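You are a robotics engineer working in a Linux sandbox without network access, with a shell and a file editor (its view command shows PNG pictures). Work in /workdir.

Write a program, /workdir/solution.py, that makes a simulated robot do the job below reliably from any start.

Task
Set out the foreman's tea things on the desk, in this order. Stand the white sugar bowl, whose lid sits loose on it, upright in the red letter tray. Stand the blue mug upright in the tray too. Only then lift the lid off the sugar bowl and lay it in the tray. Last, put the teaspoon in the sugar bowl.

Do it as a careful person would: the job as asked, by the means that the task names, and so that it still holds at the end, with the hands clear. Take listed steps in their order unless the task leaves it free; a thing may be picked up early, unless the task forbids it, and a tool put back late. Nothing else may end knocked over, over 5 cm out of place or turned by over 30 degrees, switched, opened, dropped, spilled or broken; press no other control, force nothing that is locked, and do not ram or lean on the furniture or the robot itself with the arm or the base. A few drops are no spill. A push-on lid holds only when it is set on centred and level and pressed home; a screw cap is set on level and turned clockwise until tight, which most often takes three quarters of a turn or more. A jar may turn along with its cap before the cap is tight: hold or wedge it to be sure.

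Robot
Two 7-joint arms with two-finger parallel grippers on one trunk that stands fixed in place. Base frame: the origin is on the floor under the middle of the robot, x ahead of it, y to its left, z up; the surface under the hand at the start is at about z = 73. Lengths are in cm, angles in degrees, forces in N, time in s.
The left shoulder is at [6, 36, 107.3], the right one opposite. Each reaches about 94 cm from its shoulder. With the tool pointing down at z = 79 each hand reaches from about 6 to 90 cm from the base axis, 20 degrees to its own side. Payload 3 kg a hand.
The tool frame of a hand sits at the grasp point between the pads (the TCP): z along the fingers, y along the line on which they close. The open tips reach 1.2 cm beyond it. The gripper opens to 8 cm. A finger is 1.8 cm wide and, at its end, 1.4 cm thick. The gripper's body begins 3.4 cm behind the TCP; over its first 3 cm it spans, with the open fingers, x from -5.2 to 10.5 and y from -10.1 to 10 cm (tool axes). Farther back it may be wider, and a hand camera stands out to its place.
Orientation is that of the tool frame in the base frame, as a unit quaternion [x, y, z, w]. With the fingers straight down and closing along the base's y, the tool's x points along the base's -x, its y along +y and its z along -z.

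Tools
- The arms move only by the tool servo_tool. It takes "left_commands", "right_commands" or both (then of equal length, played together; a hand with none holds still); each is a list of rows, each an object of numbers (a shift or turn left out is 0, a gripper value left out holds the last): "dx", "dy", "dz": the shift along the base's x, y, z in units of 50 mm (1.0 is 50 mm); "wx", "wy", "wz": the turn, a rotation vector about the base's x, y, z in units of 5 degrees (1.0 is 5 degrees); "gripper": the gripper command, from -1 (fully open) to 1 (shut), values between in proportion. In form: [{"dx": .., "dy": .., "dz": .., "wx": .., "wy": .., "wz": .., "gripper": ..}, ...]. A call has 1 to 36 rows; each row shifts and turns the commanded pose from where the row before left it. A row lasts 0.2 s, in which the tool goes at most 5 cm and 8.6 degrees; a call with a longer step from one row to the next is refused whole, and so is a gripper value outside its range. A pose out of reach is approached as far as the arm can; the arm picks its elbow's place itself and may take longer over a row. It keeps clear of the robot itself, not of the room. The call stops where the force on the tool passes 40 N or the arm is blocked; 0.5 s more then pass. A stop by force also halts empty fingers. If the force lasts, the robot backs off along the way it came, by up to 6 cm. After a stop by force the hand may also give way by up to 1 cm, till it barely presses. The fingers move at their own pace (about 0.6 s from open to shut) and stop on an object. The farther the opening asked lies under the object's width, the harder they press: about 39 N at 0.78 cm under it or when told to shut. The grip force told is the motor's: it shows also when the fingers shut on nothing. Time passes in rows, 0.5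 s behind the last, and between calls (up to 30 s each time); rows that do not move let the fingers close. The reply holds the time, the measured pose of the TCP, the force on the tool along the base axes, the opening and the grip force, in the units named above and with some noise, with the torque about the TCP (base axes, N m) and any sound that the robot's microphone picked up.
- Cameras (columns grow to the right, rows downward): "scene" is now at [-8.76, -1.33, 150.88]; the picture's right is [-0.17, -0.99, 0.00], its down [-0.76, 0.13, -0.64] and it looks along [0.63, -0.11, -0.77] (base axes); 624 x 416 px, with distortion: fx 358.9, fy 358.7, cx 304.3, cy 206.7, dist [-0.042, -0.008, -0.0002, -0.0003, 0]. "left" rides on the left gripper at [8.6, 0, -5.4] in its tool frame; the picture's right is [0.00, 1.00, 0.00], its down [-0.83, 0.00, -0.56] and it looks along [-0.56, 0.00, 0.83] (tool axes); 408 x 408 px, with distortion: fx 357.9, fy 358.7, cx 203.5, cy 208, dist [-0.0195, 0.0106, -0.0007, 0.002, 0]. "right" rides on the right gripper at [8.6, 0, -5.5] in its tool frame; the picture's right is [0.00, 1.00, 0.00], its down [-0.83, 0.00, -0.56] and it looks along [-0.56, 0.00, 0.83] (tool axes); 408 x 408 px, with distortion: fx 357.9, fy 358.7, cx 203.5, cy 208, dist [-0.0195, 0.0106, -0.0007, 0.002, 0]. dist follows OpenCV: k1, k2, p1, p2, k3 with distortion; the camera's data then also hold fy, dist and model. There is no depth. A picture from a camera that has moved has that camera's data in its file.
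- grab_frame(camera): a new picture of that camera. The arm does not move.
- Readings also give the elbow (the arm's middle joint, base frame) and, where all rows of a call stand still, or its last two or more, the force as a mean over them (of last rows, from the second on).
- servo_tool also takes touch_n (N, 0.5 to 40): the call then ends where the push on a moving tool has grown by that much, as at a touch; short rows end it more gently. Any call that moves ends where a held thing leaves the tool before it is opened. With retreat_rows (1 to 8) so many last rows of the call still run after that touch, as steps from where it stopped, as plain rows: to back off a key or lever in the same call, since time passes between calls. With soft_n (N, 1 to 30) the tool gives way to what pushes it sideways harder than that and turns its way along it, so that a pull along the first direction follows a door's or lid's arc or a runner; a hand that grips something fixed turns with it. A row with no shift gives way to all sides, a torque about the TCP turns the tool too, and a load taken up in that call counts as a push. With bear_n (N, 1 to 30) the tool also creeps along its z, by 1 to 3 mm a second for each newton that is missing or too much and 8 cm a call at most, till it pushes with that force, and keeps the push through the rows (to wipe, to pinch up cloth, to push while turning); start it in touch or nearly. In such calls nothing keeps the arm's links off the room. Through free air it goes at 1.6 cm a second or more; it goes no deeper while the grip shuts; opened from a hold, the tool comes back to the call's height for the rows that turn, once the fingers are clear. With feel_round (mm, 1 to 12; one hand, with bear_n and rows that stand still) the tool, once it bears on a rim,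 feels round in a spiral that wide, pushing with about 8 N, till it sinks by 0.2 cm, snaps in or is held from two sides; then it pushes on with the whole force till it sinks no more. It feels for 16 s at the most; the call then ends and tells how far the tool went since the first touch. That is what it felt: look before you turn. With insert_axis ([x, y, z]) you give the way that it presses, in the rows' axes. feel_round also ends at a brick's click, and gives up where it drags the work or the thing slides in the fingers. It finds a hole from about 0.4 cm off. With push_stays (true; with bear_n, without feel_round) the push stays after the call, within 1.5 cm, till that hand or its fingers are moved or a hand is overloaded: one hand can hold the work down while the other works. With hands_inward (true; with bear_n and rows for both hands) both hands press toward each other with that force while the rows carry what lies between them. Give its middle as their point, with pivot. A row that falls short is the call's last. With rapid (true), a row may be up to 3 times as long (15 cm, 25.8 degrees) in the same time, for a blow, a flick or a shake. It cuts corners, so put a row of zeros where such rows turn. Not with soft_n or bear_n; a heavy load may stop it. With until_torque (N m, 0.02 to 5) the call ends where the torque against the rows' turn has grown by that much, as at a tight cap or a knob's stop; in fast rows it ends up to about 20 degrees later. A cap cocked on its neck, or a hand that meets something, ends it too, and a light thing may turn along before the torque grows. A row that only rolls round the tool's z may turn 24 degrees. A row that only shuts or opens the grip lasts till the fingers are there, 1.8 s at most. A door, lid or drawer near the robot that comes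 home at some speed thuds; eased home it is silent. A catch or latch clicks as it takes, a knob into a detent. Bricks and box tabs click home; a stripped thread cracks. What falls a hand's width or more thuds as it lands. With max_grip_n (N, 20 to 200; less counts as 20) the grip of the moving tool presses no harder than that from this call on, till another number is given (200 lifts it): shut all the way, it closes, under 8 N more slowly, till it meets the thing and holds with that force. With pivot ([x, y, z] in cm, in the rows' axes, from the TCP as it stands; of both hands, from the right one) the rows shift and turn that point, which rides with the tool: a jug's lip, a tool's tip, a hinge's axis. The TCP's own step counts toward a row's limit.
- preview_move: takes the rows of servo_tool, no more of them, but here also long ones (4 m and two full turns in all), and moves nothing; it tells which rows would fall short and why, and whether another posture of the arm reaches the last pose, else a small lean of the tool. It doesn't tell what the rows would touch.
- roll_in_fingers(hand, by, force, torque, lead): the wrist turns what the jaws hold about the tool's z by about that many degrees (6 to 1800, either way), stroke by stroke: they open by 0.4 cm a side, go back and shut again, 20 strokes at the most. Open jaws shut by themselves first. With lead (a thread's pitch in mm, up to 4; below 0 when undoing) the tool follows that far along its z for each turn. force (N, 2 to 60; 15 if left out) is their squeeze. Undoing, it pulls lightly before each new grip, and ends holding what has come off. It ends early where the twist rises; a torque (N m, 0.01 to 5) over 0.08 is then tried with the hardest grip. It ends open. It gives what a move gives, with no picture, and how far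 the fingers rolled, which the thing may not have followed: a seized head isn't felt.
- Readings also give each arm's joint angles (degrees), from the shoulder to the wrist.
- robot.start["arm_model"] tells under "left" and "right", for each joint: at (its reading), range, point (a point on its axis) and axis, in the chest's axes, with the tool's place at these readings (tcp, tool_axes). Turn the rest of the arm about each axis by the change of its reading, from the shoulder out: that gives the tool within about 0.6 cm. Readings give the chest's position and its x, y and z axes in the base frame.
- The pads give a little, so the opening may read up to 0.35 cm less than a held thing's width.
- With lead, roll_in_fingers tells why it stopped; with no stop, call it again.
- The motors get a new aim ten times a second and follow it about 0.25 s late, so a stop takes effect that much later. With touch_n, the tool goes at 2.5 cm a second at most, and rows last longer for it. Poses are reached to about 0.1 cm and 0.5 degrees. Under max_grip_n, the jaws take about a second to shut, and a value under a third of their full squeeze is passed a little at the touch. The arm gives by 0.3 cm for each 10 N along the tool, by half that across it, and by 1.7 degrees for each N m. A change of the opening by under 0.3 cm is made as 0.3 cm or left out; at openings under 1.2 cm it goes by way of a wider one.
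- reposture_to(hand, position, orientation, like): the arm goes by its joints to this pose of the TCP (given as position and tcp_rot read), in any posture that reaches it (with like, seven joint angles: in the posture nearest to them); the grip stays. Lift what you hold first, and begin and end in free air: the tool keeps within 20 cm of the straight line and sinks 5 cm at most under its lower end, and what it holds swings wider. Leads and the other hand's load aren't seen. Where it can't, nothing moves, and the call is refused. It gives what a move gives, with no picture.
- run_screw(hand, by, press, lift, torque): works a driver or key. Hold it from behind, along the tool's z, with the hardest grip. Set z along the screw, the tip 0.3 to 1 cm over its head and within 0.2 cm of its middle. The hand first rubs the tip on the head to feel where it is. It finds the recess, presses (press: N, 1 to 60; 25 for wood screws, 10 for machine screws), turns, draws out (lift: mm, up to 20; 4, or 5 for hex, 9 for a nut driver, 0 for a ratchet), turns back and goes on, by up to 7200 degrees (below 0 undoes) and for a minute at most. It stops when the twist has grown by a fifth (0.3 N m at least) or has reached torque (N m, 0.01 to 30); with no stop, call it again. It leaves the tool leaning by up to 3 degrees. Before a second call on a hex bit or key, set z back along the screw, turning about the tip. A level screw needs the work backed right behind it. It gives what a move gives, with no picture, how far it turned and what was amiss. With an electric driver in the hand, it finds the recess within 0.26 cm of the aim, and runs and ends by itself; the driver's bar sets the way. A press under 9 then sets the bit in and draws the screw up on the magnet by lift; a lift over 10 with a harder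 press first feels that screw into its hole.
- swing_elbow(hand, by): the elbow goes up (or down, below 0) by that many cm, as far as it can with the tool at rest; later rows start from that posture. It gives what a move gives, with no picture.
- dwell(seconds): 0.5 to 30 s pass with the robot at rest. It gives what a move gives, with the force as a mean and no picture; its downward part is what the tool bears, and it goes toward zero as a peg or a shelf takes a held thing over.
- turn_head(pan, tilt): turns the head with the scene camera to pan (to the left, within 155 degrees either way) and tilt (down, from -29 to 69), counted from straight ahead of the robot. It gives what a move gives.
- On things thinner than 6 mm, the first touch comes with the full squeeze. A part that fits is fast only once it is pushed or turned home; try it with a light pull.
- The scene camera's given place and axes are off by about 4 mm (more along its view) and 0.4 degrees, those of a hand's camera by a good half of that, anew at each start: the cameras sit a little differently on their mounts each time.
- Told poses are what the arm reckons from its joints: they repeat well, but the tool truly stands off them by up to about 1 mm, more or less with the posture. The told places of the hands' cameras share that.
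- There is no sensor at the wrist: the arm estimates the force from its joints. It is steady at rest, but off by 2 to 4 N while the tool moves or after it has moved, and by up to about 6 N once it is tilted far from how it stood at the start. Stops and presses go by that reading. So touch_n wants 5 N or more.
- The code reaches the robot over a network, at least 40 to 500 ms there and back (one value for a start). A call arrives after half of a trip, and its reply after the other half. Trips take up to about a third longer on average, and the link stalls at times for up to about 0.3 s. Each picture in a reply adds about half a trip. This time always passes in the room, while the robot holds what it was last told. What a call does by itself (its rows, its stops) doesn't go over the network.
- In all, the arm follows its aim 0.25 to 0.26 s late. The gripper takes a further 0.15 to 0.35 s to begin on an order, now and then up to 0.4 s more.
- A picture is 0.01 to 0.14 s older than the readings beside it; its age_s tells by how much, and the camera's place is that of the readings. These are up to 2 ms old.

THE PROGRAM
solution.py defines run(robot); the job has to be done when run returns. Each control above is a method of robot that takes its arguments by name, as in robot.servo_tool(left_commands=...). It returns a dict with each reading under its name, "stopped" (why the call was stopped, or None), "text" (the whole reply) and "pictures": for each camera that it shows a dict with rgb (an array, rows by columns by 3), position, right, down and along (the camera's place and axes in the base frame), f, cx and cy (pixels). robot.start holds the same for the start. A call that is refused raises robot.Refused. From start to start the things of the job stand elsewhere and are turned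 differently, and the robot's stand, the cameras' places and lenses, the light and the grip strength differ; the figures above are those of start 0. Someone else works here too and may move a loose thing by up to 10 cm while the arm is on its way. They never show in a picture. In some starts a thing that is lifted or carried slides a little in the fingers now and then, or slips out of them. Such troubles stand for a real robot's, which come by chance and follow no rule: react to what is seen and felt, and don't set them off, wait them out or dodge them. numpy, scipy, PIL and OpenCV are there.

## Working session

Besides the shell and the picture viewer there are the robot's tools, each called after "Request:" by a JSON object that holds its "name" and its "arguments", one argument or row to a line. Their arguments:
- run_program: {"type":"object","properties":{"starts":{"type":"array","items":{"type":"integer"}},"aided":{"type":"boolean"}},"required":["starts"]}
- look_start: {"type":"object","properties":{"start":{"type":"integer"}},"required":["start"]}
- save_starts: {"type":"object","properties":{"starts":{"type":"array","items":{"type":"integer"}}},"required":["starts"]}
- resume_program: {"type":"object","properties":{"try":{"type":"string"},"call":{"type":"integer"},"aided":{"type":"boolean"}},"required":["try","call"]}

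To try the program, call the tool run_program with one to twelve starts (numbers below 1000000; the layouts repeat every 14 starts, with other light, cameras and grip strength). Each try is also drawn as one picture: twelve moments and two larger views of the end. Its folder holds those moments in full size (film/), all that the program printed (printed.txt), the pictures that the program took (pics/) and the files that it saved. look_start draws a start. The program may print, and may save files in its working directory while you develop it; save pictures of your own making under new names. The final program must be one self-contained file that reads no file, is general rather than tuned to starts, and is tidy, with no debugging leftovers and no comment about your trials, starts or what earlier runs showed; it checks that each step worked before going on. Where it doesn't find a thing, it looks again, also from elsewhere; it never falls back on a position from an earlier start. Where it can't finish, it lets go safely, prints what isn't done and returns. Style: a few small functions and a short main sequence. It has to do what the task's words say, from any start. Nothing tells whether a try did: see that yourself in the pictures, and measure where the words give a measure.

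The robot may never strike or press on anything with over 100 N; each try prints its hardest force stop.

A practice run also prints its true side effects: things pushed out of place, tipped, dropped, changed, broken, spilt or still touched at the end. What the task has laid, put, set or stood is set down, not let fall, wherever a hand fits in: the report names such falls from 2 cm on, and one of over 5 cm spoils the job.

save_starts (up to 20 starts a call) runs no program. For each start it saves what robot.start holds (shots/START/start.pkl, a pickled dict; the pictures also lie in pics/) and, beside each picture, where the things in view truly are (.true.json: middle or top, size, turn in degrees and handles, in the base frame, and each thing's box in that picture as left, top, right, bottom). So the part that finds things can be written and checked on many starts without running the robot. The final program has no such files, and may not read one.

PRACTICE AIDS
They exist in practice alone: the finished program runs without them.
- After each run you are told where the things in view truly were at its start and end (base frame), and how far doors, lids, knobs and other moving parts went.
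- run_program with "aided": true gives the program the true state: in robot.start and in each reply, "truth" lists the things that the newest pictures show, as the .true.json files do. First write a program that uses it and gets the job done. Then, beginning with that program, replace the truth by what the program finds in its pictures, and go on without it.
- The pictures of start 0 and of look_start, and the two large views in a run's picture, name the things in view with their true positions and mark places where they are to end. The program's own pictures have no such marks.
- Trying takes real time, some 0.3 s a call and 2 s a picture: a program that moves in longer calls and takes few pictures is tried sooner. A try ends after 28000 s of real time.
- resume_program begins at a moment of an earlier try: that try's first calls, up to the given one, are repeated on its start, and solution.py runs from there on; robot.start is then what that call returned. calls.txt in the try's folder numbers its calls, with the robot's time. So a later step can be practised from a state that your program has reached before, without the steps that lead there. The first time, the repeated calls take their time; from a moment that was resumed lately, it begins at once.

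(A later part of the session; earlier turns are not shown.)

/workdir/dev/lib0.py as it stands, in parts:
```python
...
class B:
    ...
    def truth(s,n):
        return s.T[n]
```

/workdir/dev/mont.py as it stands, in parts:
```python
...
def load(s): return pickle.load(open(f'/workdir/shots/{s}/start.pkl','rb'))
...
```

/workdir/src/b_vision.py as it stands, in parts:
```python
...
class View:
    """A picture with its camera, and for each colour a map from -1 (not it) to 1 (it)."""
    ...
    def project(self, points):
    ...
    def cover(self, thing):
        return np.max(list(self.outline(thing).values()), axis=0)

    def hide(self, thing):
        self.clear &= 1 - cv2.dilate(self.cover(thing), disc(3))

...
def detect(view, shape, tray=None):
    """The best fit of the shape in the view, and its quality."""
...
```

```bash
cd /workdir; cat dev/tv.py; cat dev/lib0.py; cat dev/cam.py; cat dev/gv.py; cat solution.py
```

```text
import sys,pickle,time,numpy as np,cv2
exec(open('/workdir/src/a_shapes.py').read()+open('/workdir/src/b_vision.py').read())
def true_thing(T,shape):
    n={'tray':'letter tray','mug':'mug','lidded bowl':'sugar bowl','bowl':'sugar bowl','lid':'sugar bowl lid','spoon':'teaspoon'}[shape]
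    t=T[n]; p=np.r_[t['centre'][:2],t['foot_top_z'][0]]
    if shape=='mug': p=p-turned((1.9,0,0),t['yaw'])
    return Thing(shape,p,t['yaw'])
if __name__=='__main__':
  for s in map(int,sys.argv[1:]):
    T=pickle.load(open(f'/workdir/runs/006_start{s}/truth.pkl','rb'))
    for n in ('scene','l0','l1','r0','r1'):
        v=View(list(pickle.load(open(f'/workdir/runs/006_start{s}/g_{n}.pkl','rb'))['pictures'].values())[0])
        if n!='scene': v.clear[300:,:70]=0; v.clear[300:,-70:]=0
        t0=time.time(); line=f'{s:2d} {n:5s}'
        for shape in ('tray','mug','lidded bowl','spoon'):
            th,q=detect(v,shape); tt=true_thing(T,shape)
            if th is None: line+=' |'+' '*24; continue
            e=th.place-tt.place; dy=(th.yaw-tt.yaw+180)%360-180 if shape!='lidded bowl' else 0
            line+=f' | {q:4.2f} '+(f'{e[0]:5.1f}{e[1]:5.1f}{dy:5.0f}   ' if np.linalg.norm(e)<3 else '   WRONG          ')
            if q>.6 and shape!='tray': v.hide(th)
        print(line,f'{time.time()-t0:.1f}s')
import numpy as np, cv2, pickle
from scipy.spatial.transform import Rotation as Rot
DOWN=np.array([[-1.,0,0],[0,1,0],[0,0,-1]])
def rz(a): return Rot.from_euler('z',a,degrees=True).as_matrix()
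def ry(a): return Rot.from_euler('y',a,degrees=True).as_matrix()
def rx(a): return Rot.from_euler('x',a,degrees=True).as_matrix()
class B:
    def __init__(s,robot):
        s.r=robot; s.st={}; s.n=0; s.T={}; s.upd(robot.start)
    def upd(s,r):
        s.st.update(r); s.T.update({t['name']:t for t in r.get('truth',[])}); return r
    def pose(s,h):
        return np.array(s.st[h+'_position'],float),Rot.from_quat(s.st[h+'_tcp_rot']).as_matrix()
    def rows(s,h,p,R,step=4.,ang=7.,n=None):
        p0,R0=s.pose(h)
        d=np.array(p,float)-p0; w=np.degrees(Rot.from_matrix((R0 if R is None else R)@R0.T).as_rotvec())
        n=n or int(max(1,np.ceil(np.linalg.norm(d)/step),np.ceil(np.linalg.norm(w)/ang)))
        return [dict(zip(('dx','dy','dz','wx','wy','wz'),map(float,np.r_[d/5/n,w/5/n]))) for _ in range(n)]
    def move(s,h,p,R=None,step=4.,ang=7.,grip=None,**kw):
        rows=s.rows(h,p,R,step,ang)
        if grip is not None: rows[0]['gripper']=grip
        for i in range(0,len(rows),36):
            r=s.upd(s.r.servo_tool(**{h+'_commands':rows[i:i+36]},**kw))
            if r['stopped']: break
        print('move',h,np.round(p,2),'->',r[h+'_position'],r[h+'_force'],r[h+'_grip_width'],r['stopped'],list(r.get('pictures',{})))
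        return r
    def grip(s,h,w,n=4,**kw):
        r=s.upd(s.r.servo_tool(**{h+'_commands':[{'gripper':float(1-w/4)}]+[{}]*(n-1)},**kw))
        print('grip',h,w,'->',r[h+'_grip_width'],r[h+'_grip_force'],r[h+'_position'],r[h+'_force'],r['stopped'])
        return r
    def grab(s,c,name=None):
        r=s.upd(s.r.grab_frame(camera=c)); s.n+=1
        pickle.dump(r,open(f'g_{name or s.n}.pkl','wb'))
        return r['pictures'][c]
    def truth(s,n):
        return s.T[n]
import numpy as np, cv2, pickle
class Cam:
    def __init__(s,p):
        s.rgb=p['rgb']; s.c=np.array(p['position'],float)
        M=np.array([p['right'],p['down'],p['along']],float); u,_,vt=np.linalg.svd(M); s.R=u@vt
        s.K=np.array([[p['f'],0,p['cx']],[0,p.get('fy',p['f']),p['cy']],[0,0,1.]]); s.d=np.array(p.get('dist',np.zeros(5)),float)
    def proj(s,P):
        P=np.asarray(P,float); q=(P-s.c)@s.R.T
        x=q[...,0]/q[...,2]; y=q[...,1]/q[...,2]; r2=x*x+y*y; k1,k2,p1,p2,k3=s.d
        g=1+r2*(k1+r2*(k2+r2*k3))
        xd=x*g+2*p1*x*y+p2*(r2+2*x*x); yd=y*g+p1*(r2+2*y*y)+2*p2*x*y
        return np.stack([s.K[0,0]*xd+s.K[0,2],s.K[1,1]*yd+s.K[1,2]],-1)
    def rays(s,uv):
        n=cv2.undistortPoints(np.asarray(uv,float).reshape(-1,1,2),s.K,s.d).reshape(-1,2)
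        return np.c_[n,np.ones(len(n))]@s.R
    def plane(s,uv,z):
        d=s.rays(uv); return s.c+d*((z-s.c[2])/d[:,2])[:,None]
    def sample(s,P):
        uv=s.proj(P).astype(np.float32)
        return cv2.remap(s.rgb,uv[...,0],uv[...,1],cv2.INTER_CUBIC)
import pickle,numpy as np,cv2,sys
d=sys.argv[1]; sc=float(sys.argv[2]); nc=int(sys.argv[3]); ims=[]
for n in sys.argv[4:]:
    p=list(pickle.load(open(f'{d}/g_{n}.pkl','rb'))['pictures'].values())[0]['rgb']
    im=cv2.resize(p,(int(408*sc),int(408*sc)),interpolation=cv2.INTER_CUBIC); cv2.putText(im,n,(5,20),0,.7,(255,255,0),2); ims.append(im)
while len(ims)%nc: ims.append(ims[0]*0)
cv2.imwrite('/workdir/dev/v.png',np.vstack([np.hstack(ims[i:i+nc]) for i in range(0,len(ims),nc)])[...,::-1])
import numpy as np, cv2, pickle
from scipy.spatial.transform import Rotation as Rot
DOWN=np.array([[-1.,0,0],[0,1,0],[0,0,-1]])
def rz(a): return Rot.from_euler('z',a,degrees=True).as_matrix()
def ry(a): return Rot.from_euler('y',a,degrees=True).as_matrix()
def rx(a): return Rot.from_euler('x',a,degrees=True).as_matrix()
class B:
    def __init__(s,robot):
        s.r=robot; s.st={}; s.n=0; s.T={}; s.upd(robot.start)
    def upd(s,r):
        s.st.update(r); s.T.update({t['name']:t for t in r.get('truth',[])}); return r
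    def pose(s,h):
        return np.array(s.st[h+'_position'],float),Rot.from_quat(s.st[h+'_tcp_rot']).as_matrix()
    def rows(s,h,p,R,step=4.,ang=7.,n=None):
        p0,R0=s.pose(h)
        d=np.array(p,float)-p0; w=np.degrees(Rot.from_matrix((R0 if R is None else R)@R0.T).as_rotvec())
        n=n or int(max(1,np.ceil(np.linalg.norm(d)/step),np.ceil(np.linalg.norm(w)/ang)))
        return [dict(zip(('dx','dy','dz','wx','wy','wz'),map(float,np.r_[d/5/n,w/5/n]))) for _ in range(n)]
    def move(s,h,p,R=None,step=4.,ang=7.,grip=None,**kw):
        rows=s.rows(h,p,R,step,ang)
        if grip is not None: rows[0]['gripper']=grip
        for i in range(0,len(rows),36):
            r=s.upd(s.r.servo_tool(**{h+'_commands':rows[i:i+36]},**kw))
            if r['stopped']: break
        if r['stopped']: print('move',h,np.round(p,2),'->',r[h+'_position'],r[h+'_force'],r[h+'_grip_width'],r['stopped'],list(r.get('pictures',{})))
        return r
    def grip(s,h,w,n=4,**kw):
        r=s.upd(s.r.servo_tool(**{h+'_commands':[{'gripper':float(1-w/4)}]+[{}]*(n-1)},**kw))
        print('grip',h,w,'->',r[h+'_grip_width'],r[h+'_grip_force'],r[h+'_position'],r[h+'_force'],r['stopped'])
        return r
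    def grab(s,c,name=None):
        r=s.upd(s.r.grab_frame(camera=c)); s.n+=1
        pickle.dump(r,open(f'g_{name or s.n}.pkl','wb'))
        return r['pictures'][c]
    def truth(s,n):
        return s.T[n]
def run(robot):
    b=B(robot)
    b.move('left',[35,48,108],DOWN); b.move('right',[35,-48,108],DOWN)
    b.upd(robot.turn_head(pan=0,tilt=45))
    b.grab('scene','scene')
    b.move('left',[54,45,116],DOWN); b.grab('left','l0')
    b.move('left',[54,15,116],DOWN); b.grab('left','l1')
    b.move('left',[35,48,108],DOWN)
    b.move('right',[54,-10,116],DOWN); b.grab('right','r0')
    b.move('right',[54,-35,116],DOWN); b.grab('right','r1')
    pickle.dump(b.T,open('truth.pkl','wb'))
    if abs(robot.start['left_position'][0]-59.4)<.01:
        for d in ([0,1,0],[0,0,0],[0,0,0],[0,0,-1],[0,0,0],[0,.01,0],[0,0,0],[0,.01,0],[0,-.02,0],[0,0,-.1],[0,0,-.1]):
            r=robot.servo_tool(right_commands=[dict(dx=d[0],dy=d[1],dz=d[2])]); print(d,r['right_position'])
        for w in (21,24,27,-21,-24,-27):
            print(w*5,robot.preview_move(right_commands=[dict(wz=w)])['text'][:150])
        for w in (40,43): print(w*5,robot.preview_move(right_commands=[dict(wz=w/2)]*2)['text'][:150])
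```

View /workdir/start0/pics/000_scene.png

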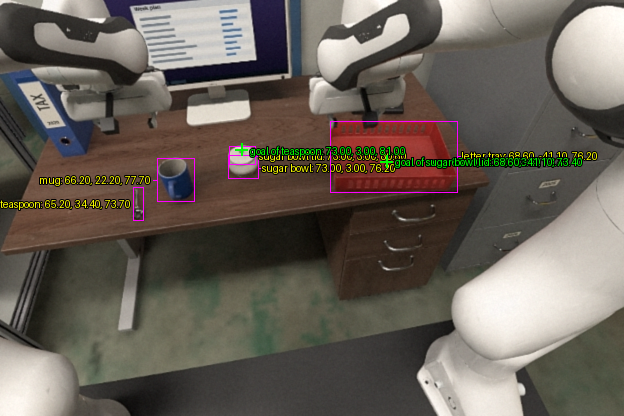

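```bash
cd /workdir; ls shots/0 shots/0/pics; python3 - <<'E'
import json,glob,pickle,numpy as np
for s in range(14):
    T={}
    for f in glob.glob(f'shots/{s}/**/*.true.json',recursive=True):
        d=json.load(open(f))
        for t in (d if isinstance(d,list) else d.get('things',d.get('truth',[]))): T[t['name']]=t
    st=pickle.load(open(f'shots/{s}/start.pkl','rb'))
    print(s,' | '.join(f"{n[:6]} {T[n]['centre'][0]:.1f},{T[n]['centre'][1]:.1f} y{T[n]['yaw']:.0f}" if n in T else n+' ?' for n in ('letter tray','sugar bowl','mug','teaspoon')),st['left_position'],st['right_position'])
print(T.keys()); print(T['teaspoon']); print(T['sugar bowl'])
E
```

```text
shots/0:
pics
start.pkl

shots/0/pics:
000_left.json
000_left.png
000_left.true.json
000_right.json
000_right.png
000_right.true.json
000_scene.json
000_scene.png
000_scene.true.json
0 letter 68.6,-41.1 y170 | sugar  73.0,3.0 y180 | mug 66.2,22.2 y176 | teaspo 65.2,34.4 y-170 [59.4, 24.68, 103.87] [54.89, -24.01, 101.46]
1 letter 73.1,-27.0 y10 | sugar  73.0,13.0 y180 | mug 76.1,48.8 y-43 | teaspo 78.3,30.0 y140 [48.0, 25.76, 104.54] [65.9, -20.94, 100.96]
2 letter 71.5,-30.0 y13 | sugar  73.0,13.0 y180 | mug 88.1,41.2 y-106 | teaspo 60.4,47.1 y-102 [49.24, 21.51, 111.03] [61.69, -18.46, 102.58]
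3 letter 71.2,-28.7 y11 | sugar  73.0,3.0 y180 | mug 61.0,37.8 y51 | teaspo 62.1,19.0 y108 [57.4, 20.35, 110.67] [61.8, -28.49, 104.82]
4 letter 70.9,-12.6 y84 | sugar  73.0,13.0 y180 | mug 91.3,24.2 y107 | teaspo 60.2,8.0 y-164 [54.7, 25.37, 110.6] [56.11, -16.92, 110.95]
5 letter 73.7,-16.9 y87 | sugar  73.0,3.0 y180 | mug 59.6,11.6 y85 | teaspo 84.6,9.0 y-91 [53.72, 15.29, 100.99] [56.11, -29.32, 105.04]
6 letter 69.2,-20.1 y85 | sugar  73.0,8.0 y180 | mug 67.3,37.7 y-2 | teaspo 81.6,32.2 y-5 [48.52, 21.33, 102.36] [49.01, -19.23, 110.96]
7 letter 66.8,-19.8 y-178 | sugar  73.0,8.0 y180 | mug 66.6,24.6 y132 | teaspo 70.8,39.9 y149 [47.53, 28.81, 101.1] [55.68, -14.34, 110.17]
8 letter 70.2,-23.0 y-180 | sugar  73.0,13.0 y180 | mug 66.4,52.6 y56 | teaspo 72.5,24.5 y7 [60.59, 31.5, 111.08] [47.95, -19.02, 110.35]
9 letter 69.0,-13.8 y86 | sugar  73.0,8.0 y180 | mug 73.4,20.1 y86 | teaspo 79.0,34.8 y3 [58.21, 31.64, 104.71] [57.82, -21.74, 109.7]
10 letter 67.6,-31.7 y15 | sugar  73.0,8.0 y180 | mug 92.3,32.9 y-98 | teaspo 58.5,27.5 y120 [54.23, 24.86, 106.84] [51.89, -17.82, 107.94]
11 letter 71.4,-37.6 y21 | sugar  73.0,3.0 y180 | mug 79.0,15.0 y159 | teaspo 58.5,28.2 y-97 [59.84, 20.16, 108.48] [51.21, -34.26, 104.78]
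12 letter 70.1,-26.9 y-149 | sugar  73.0,8.0 y180 | mug 67.7,40.7 y-16 | teaspo 61.4,23.8 y109 [49.76, 25.63, 100.7] [61.56, -27.67, 108.29]
13 letter 67.1,-26.7 y-7 | sugar  73.0,13.0 y180 | mug 85.8,52.0 y179 | teaspo 70.3,45.1 y-132 [48.72, 21.86, 102.35] [54.59, -14.51, 107.03]
dict_keys(['sugar bowl', 'card tray', 'mug', 'sugar bowl lid', 'teaspoon', 'letter tray'])
{'name': 'teaspoon', 'centre': [70.3, 45.1, 73.7], 'size': [14.0, 2.9, 1.4], 'yaw': -132.0, 'tilt': 0, 'foot_top_z': [73.0, 74.4], 'handles': [[71.6, 46.6, 73.7]], 'box': [353, 224, 414, 279]}
{'name': 'sugar bowl', 'centre': [73.0, 13.0, 76.2], 'size': [8.9, 8.9, 6.5], 'yaw': 180.0, 'tilt': 0, 'foot_top_z': [73.0, 79.5], 'box': [94, 251, 167, 306]}
```

```bash
cd /workdir; cat > dev/fp.py <<'E'
import sys
sys.argv=sys.argv[:1]+sys.argv[1:]
exec(open('/workdir/dev/tv.py').read().split("if __name__")[0])
ims=[]
for s in map(int,sys.argv[1:]):
    T=pickle.load(open(f'/workdir/runs/006_start{s}/truth.pkl','rb'))
    for n in ('l0','l1','r0','r1'):
        v=View(list(pickle.load(open(f'/workdir/runs/006_start{s}/g_{n}.pkl','rb'))['pictures'].values())[0])
        v.clear[300:,:70]=0; v.clear[300:,-70:]=0
        im=v.rgb.copy()
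        for shape in ('tray','mug','lidded bowl','spoon'):
            th,q=detect(v,shape)
            if th is None or q<.6: continue
            if shape!='tray': v.hide(th)
            c,_=cv2.findContours(v.cover(th),0,1); cv2.drawContours(im,c,-1,(0,255,0) if shape!='spoon' else (255,255,0),1)
            p=v.project(th.place).astype(int); cv2.putText(im,f'{q:.2f}',(int(p[0]),int(p[1])),0,.5,(0,255,255),1)
        ims.append(im)
cv2.imwrite('/workdir/dev/v.png',np.vstack([np.hstack(ims[i:i+4]) for i in range(0,len(ims),4)])[...,::-1])
E
python3 dev/fp.py 0 4 7
```

```text
(no output)
```

View /workdir/dev/v.png

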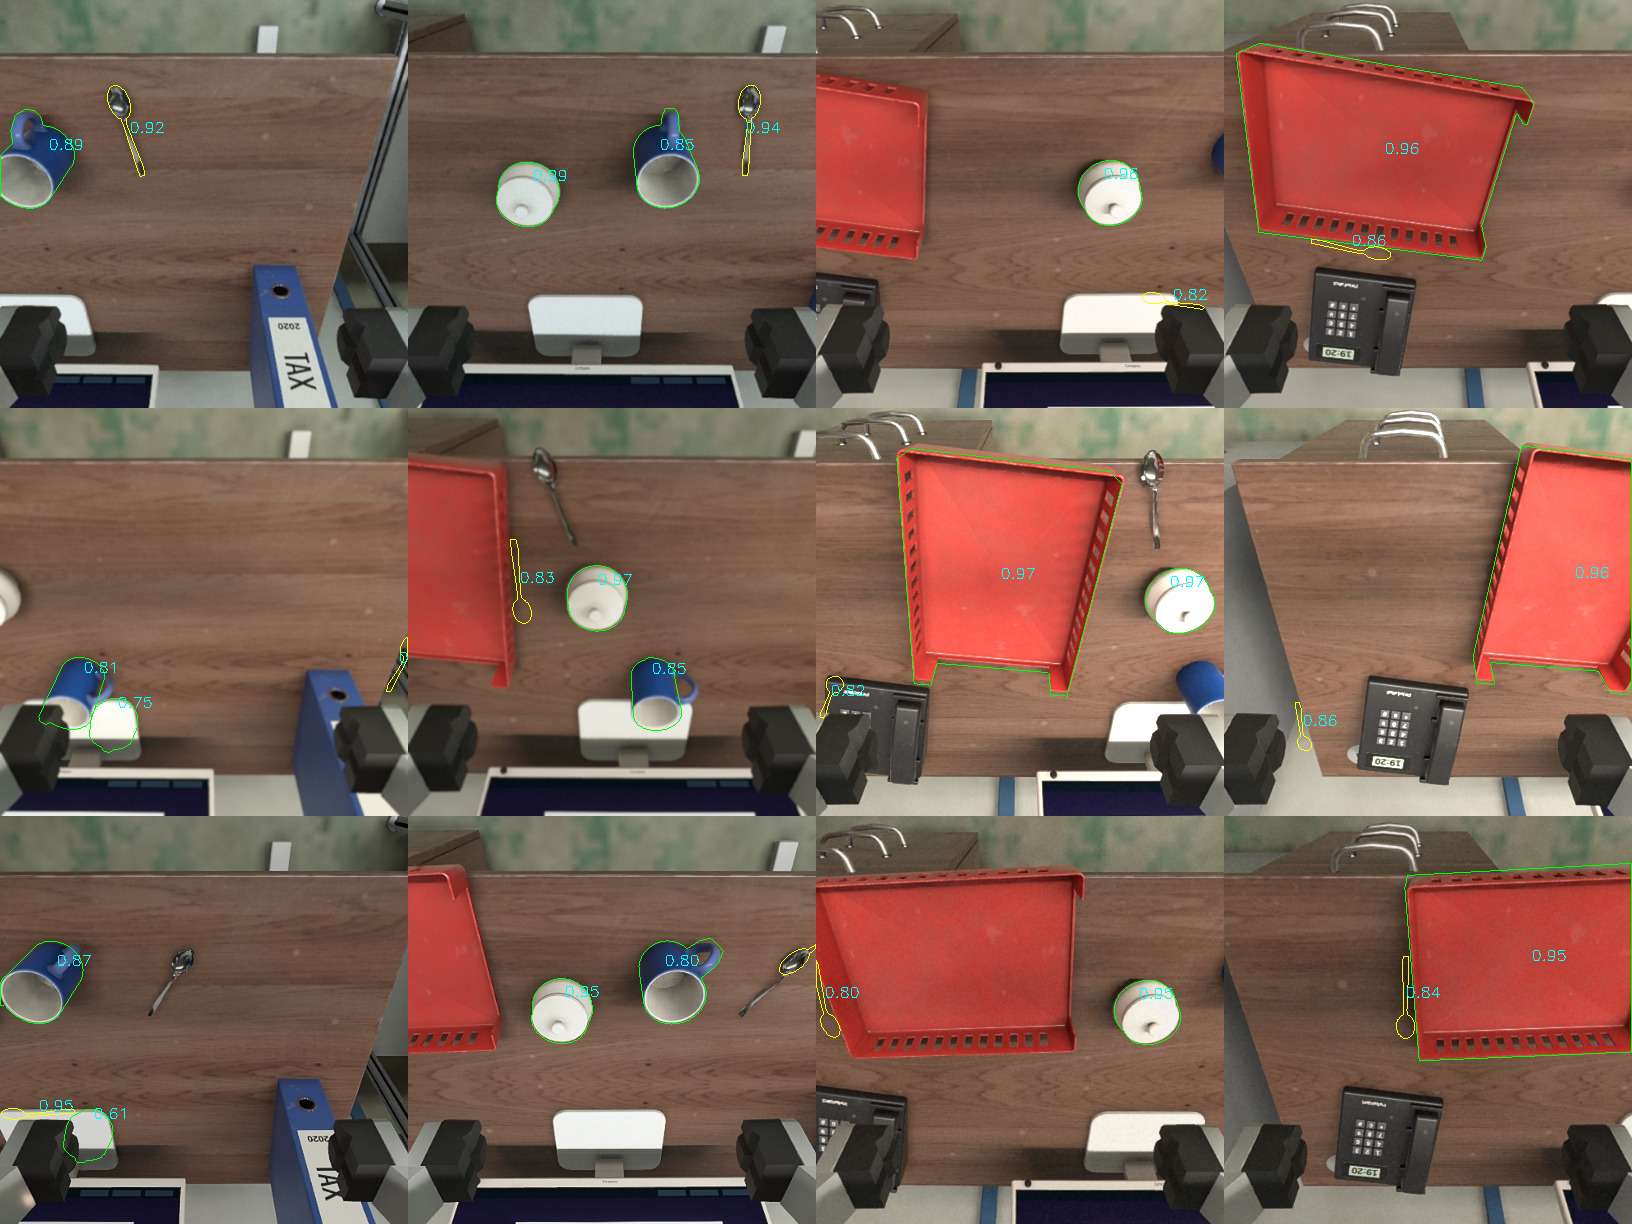

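```bash
cd /workdir; cp runs/002_start2/g_shut.pkl runs/004_start0/g_shut2.pkl;  python3 dev/gv.py runs/004_start0 1 4 shut2 pre at lift placed knob open open2 mug spoon_side; python3 - <<'E'
import pickle,json,glob
st=pickle.load(open('shots/0/start.pkl','rb'))
for h in ('left','right'):
    m=st['arm_model'][h]
    print({k:v for k,v in m.items() if k!='joints'} if isinstance(m,dict) else '', [j['range'] for j in m['joints']] if 'joints' in m else m)
for f in glob.glob('shots/13/pics/*.true.json'):
    d=json.load(open(f))
    for t in (d if isinstance(d,list) else d.get('things',d.get('truth',[]))):
        if t['name']=='card tray': print(f,t)
E
```

```text
{'at': [7.35, 1.58, 4.64, 121.6, -0.16, 56.79, 12.05], 'range': [[-164.0, 164.0], [-99.0, 99.0], [-164.0, 164.0], [6.0, 174.0], [-164.0, 164.0], [-33.0, 179.0], [-209.0, 119.0]], 'point': [[6.0, 36.0, 0.0], [6.0, 36.0, 0.0], [6.87, 35.89, 31.59], [14.93, 34.17, 31.36], [50.78, 26.53, 17.25], [50.78, 26.53, 17.25], [59.39, 24.69, 6.56]], 'axis': [[0.0, 0.0, -1.0], [0.1279, 0.9918, 0.0], [-0.0274, 0.0035, -0.9996], [0.2077, 0.9782, -0.0022], [-0.8185, 0.1751, 0.5472], [0.2092, 0.9779, 0.0001], [-0.0005, 0.0, 1.0]], 'slides': [False, False, False, False, False, False, False], 'tcp': [59.4, 24.69, -3.44], 'tool_axes': [[-1.0, 0.0005, -0.0005], [0.0005, 1.0, 0.0], [0.0005, 0.0, -1.0]]} {'at': [7.35, 1.58, 4.64, 121.6, -0.16, 56.79, 12.05], 'range': [[-164.0, 164.0], [-99.0, 99.0], [-164.0, 164.0], [6.0, 174.0], [-164.0, 164.0], [-33.0, 179.0], [-209.0, 119.0]], 'point': [[6.0, 36.0, 0.0], [6.0, 36.0, 0.0], [6.87, 35.89, 31.59], [14.93, 34.17, 31.36], [50.78, 26.53, 17.25], [50.78, 26.53, 17.25], [59.39, 24.69, 6.56]], 'axis': [[0.0, 0.0, -1.0], [0.1279, 0.9918, 0.0], [-0.0274, 0.0035, -0.9996], [0.2077, 0.9782, -0.0022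], [-0.8185, 0.1751, 0.5472], [0.2092, 0.9779, 0.0001], [-0.0005, 0.0, 1.0]], 'slides': [False, False, False, False, False, False, False], 'tcp': [59.4, 24.69, -3.44], 'tool_axes': [[-1.0, 0.0005, -0.0005], [0.0005, 1.0, 0.0], [0.0005, 0.0, -1.0]]}
{'at': [8.82, -3.66, 4.95, 131.7, 0.42, 51.96, 13.53], 'range': [[-164.0, 164.0], [-99.0, 99.0], [-164.0, 164.0], [6.0, 174.0], [-164.0, 164.0], [-33.0, 179.0], [-209.0, 119.0]], 'point': [[6.0, -36.0, 0.0], [6.0, -36.0, 0.0], [4.01, -36.31, 31.54], [12.01, -34.35, 32.06], [46.34, -26.04, 14.88], [46.34, -26.04, 14.88], [54.89, -23.99, 4.18]], 'axis': [[0.0, 0.0, 1.0], [-0.1533, 0.9882, 0.0], [-0.063, -0.0098, 0.998], [-0.2377, 0.9713, -0.0055], [0.7656, 0.1839, -0.6165], [-0.2334, 0.9724, 0.0002], [-0.0003, 0.0001, -1.0]], 'slides': [False, False, False, False, False, False, False], 'tcp': [54.89, -23.99, -5.82], 'tool_axes': [[-1.0, 0.0006, 0.0003], [0.0006, 1.0, 0.0001], [-0.0003, 0.0001, -1.0]]} {'at': [8.82, -3.66, 4.95, 131.7, 0.42, 51.96, 13.53], 'range': [[-164.0, 164.0], [-99.0, 99.0], [-164.0, 164.0], [6.0, 174.0], [-164.0, 164.0], [-33.0, 179.0], [-209.0, 119.0]], 'point': [[6.0, -36.0, 0.0], [6.0, -36.0, 0.0], [4.01, -36.31, 31.54], [12.01, -34.35, 32.06], [46.34, -26.04, 14.88], [46.34, -26.04, 14.88], [54.89, -23.99, 4.18]], 'axis': [[0.0, 0.0, 1.0], [-0.1533, 0.9882, 0.0], [-0.063, -0.0098, 0.998], [-0.2377, 0.9713, -0.0055], [0.7656, 0.1839, -0.6165], [-0.2334, 0.9724, 0.0002], [-0.0003, 0.0001, -1.0]], 'slides': [False, False, False, False, False, False, False], 'tcp': [54.89, -23.99, -5.82], 'tool_axes': [[-1.0, 0.0006, 0.0003], [0.0006, 1.0, 0.0001], [-0.0003, 0.0001, -1.0]]}
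shots/13/pics/000_scene.true.json {'name': 'card tray', 'top': [67.1, -26.7, 73.4], 'size': [24.0, 33.0], 'yaw': -7.0}
shots/13/pics/000_right.true.json {'name': 'card tray', 'top': [67.1, -26.7, 73.4], 'size': [24.0, 33.0], 'yaw': -7.0}
shots/13/pics/000_left.true.json {'name': 'card tray', 'top': [67.1, -26.7, 73.4], 'size': [24.0, 33.0], 'yaw': -7.0}
```

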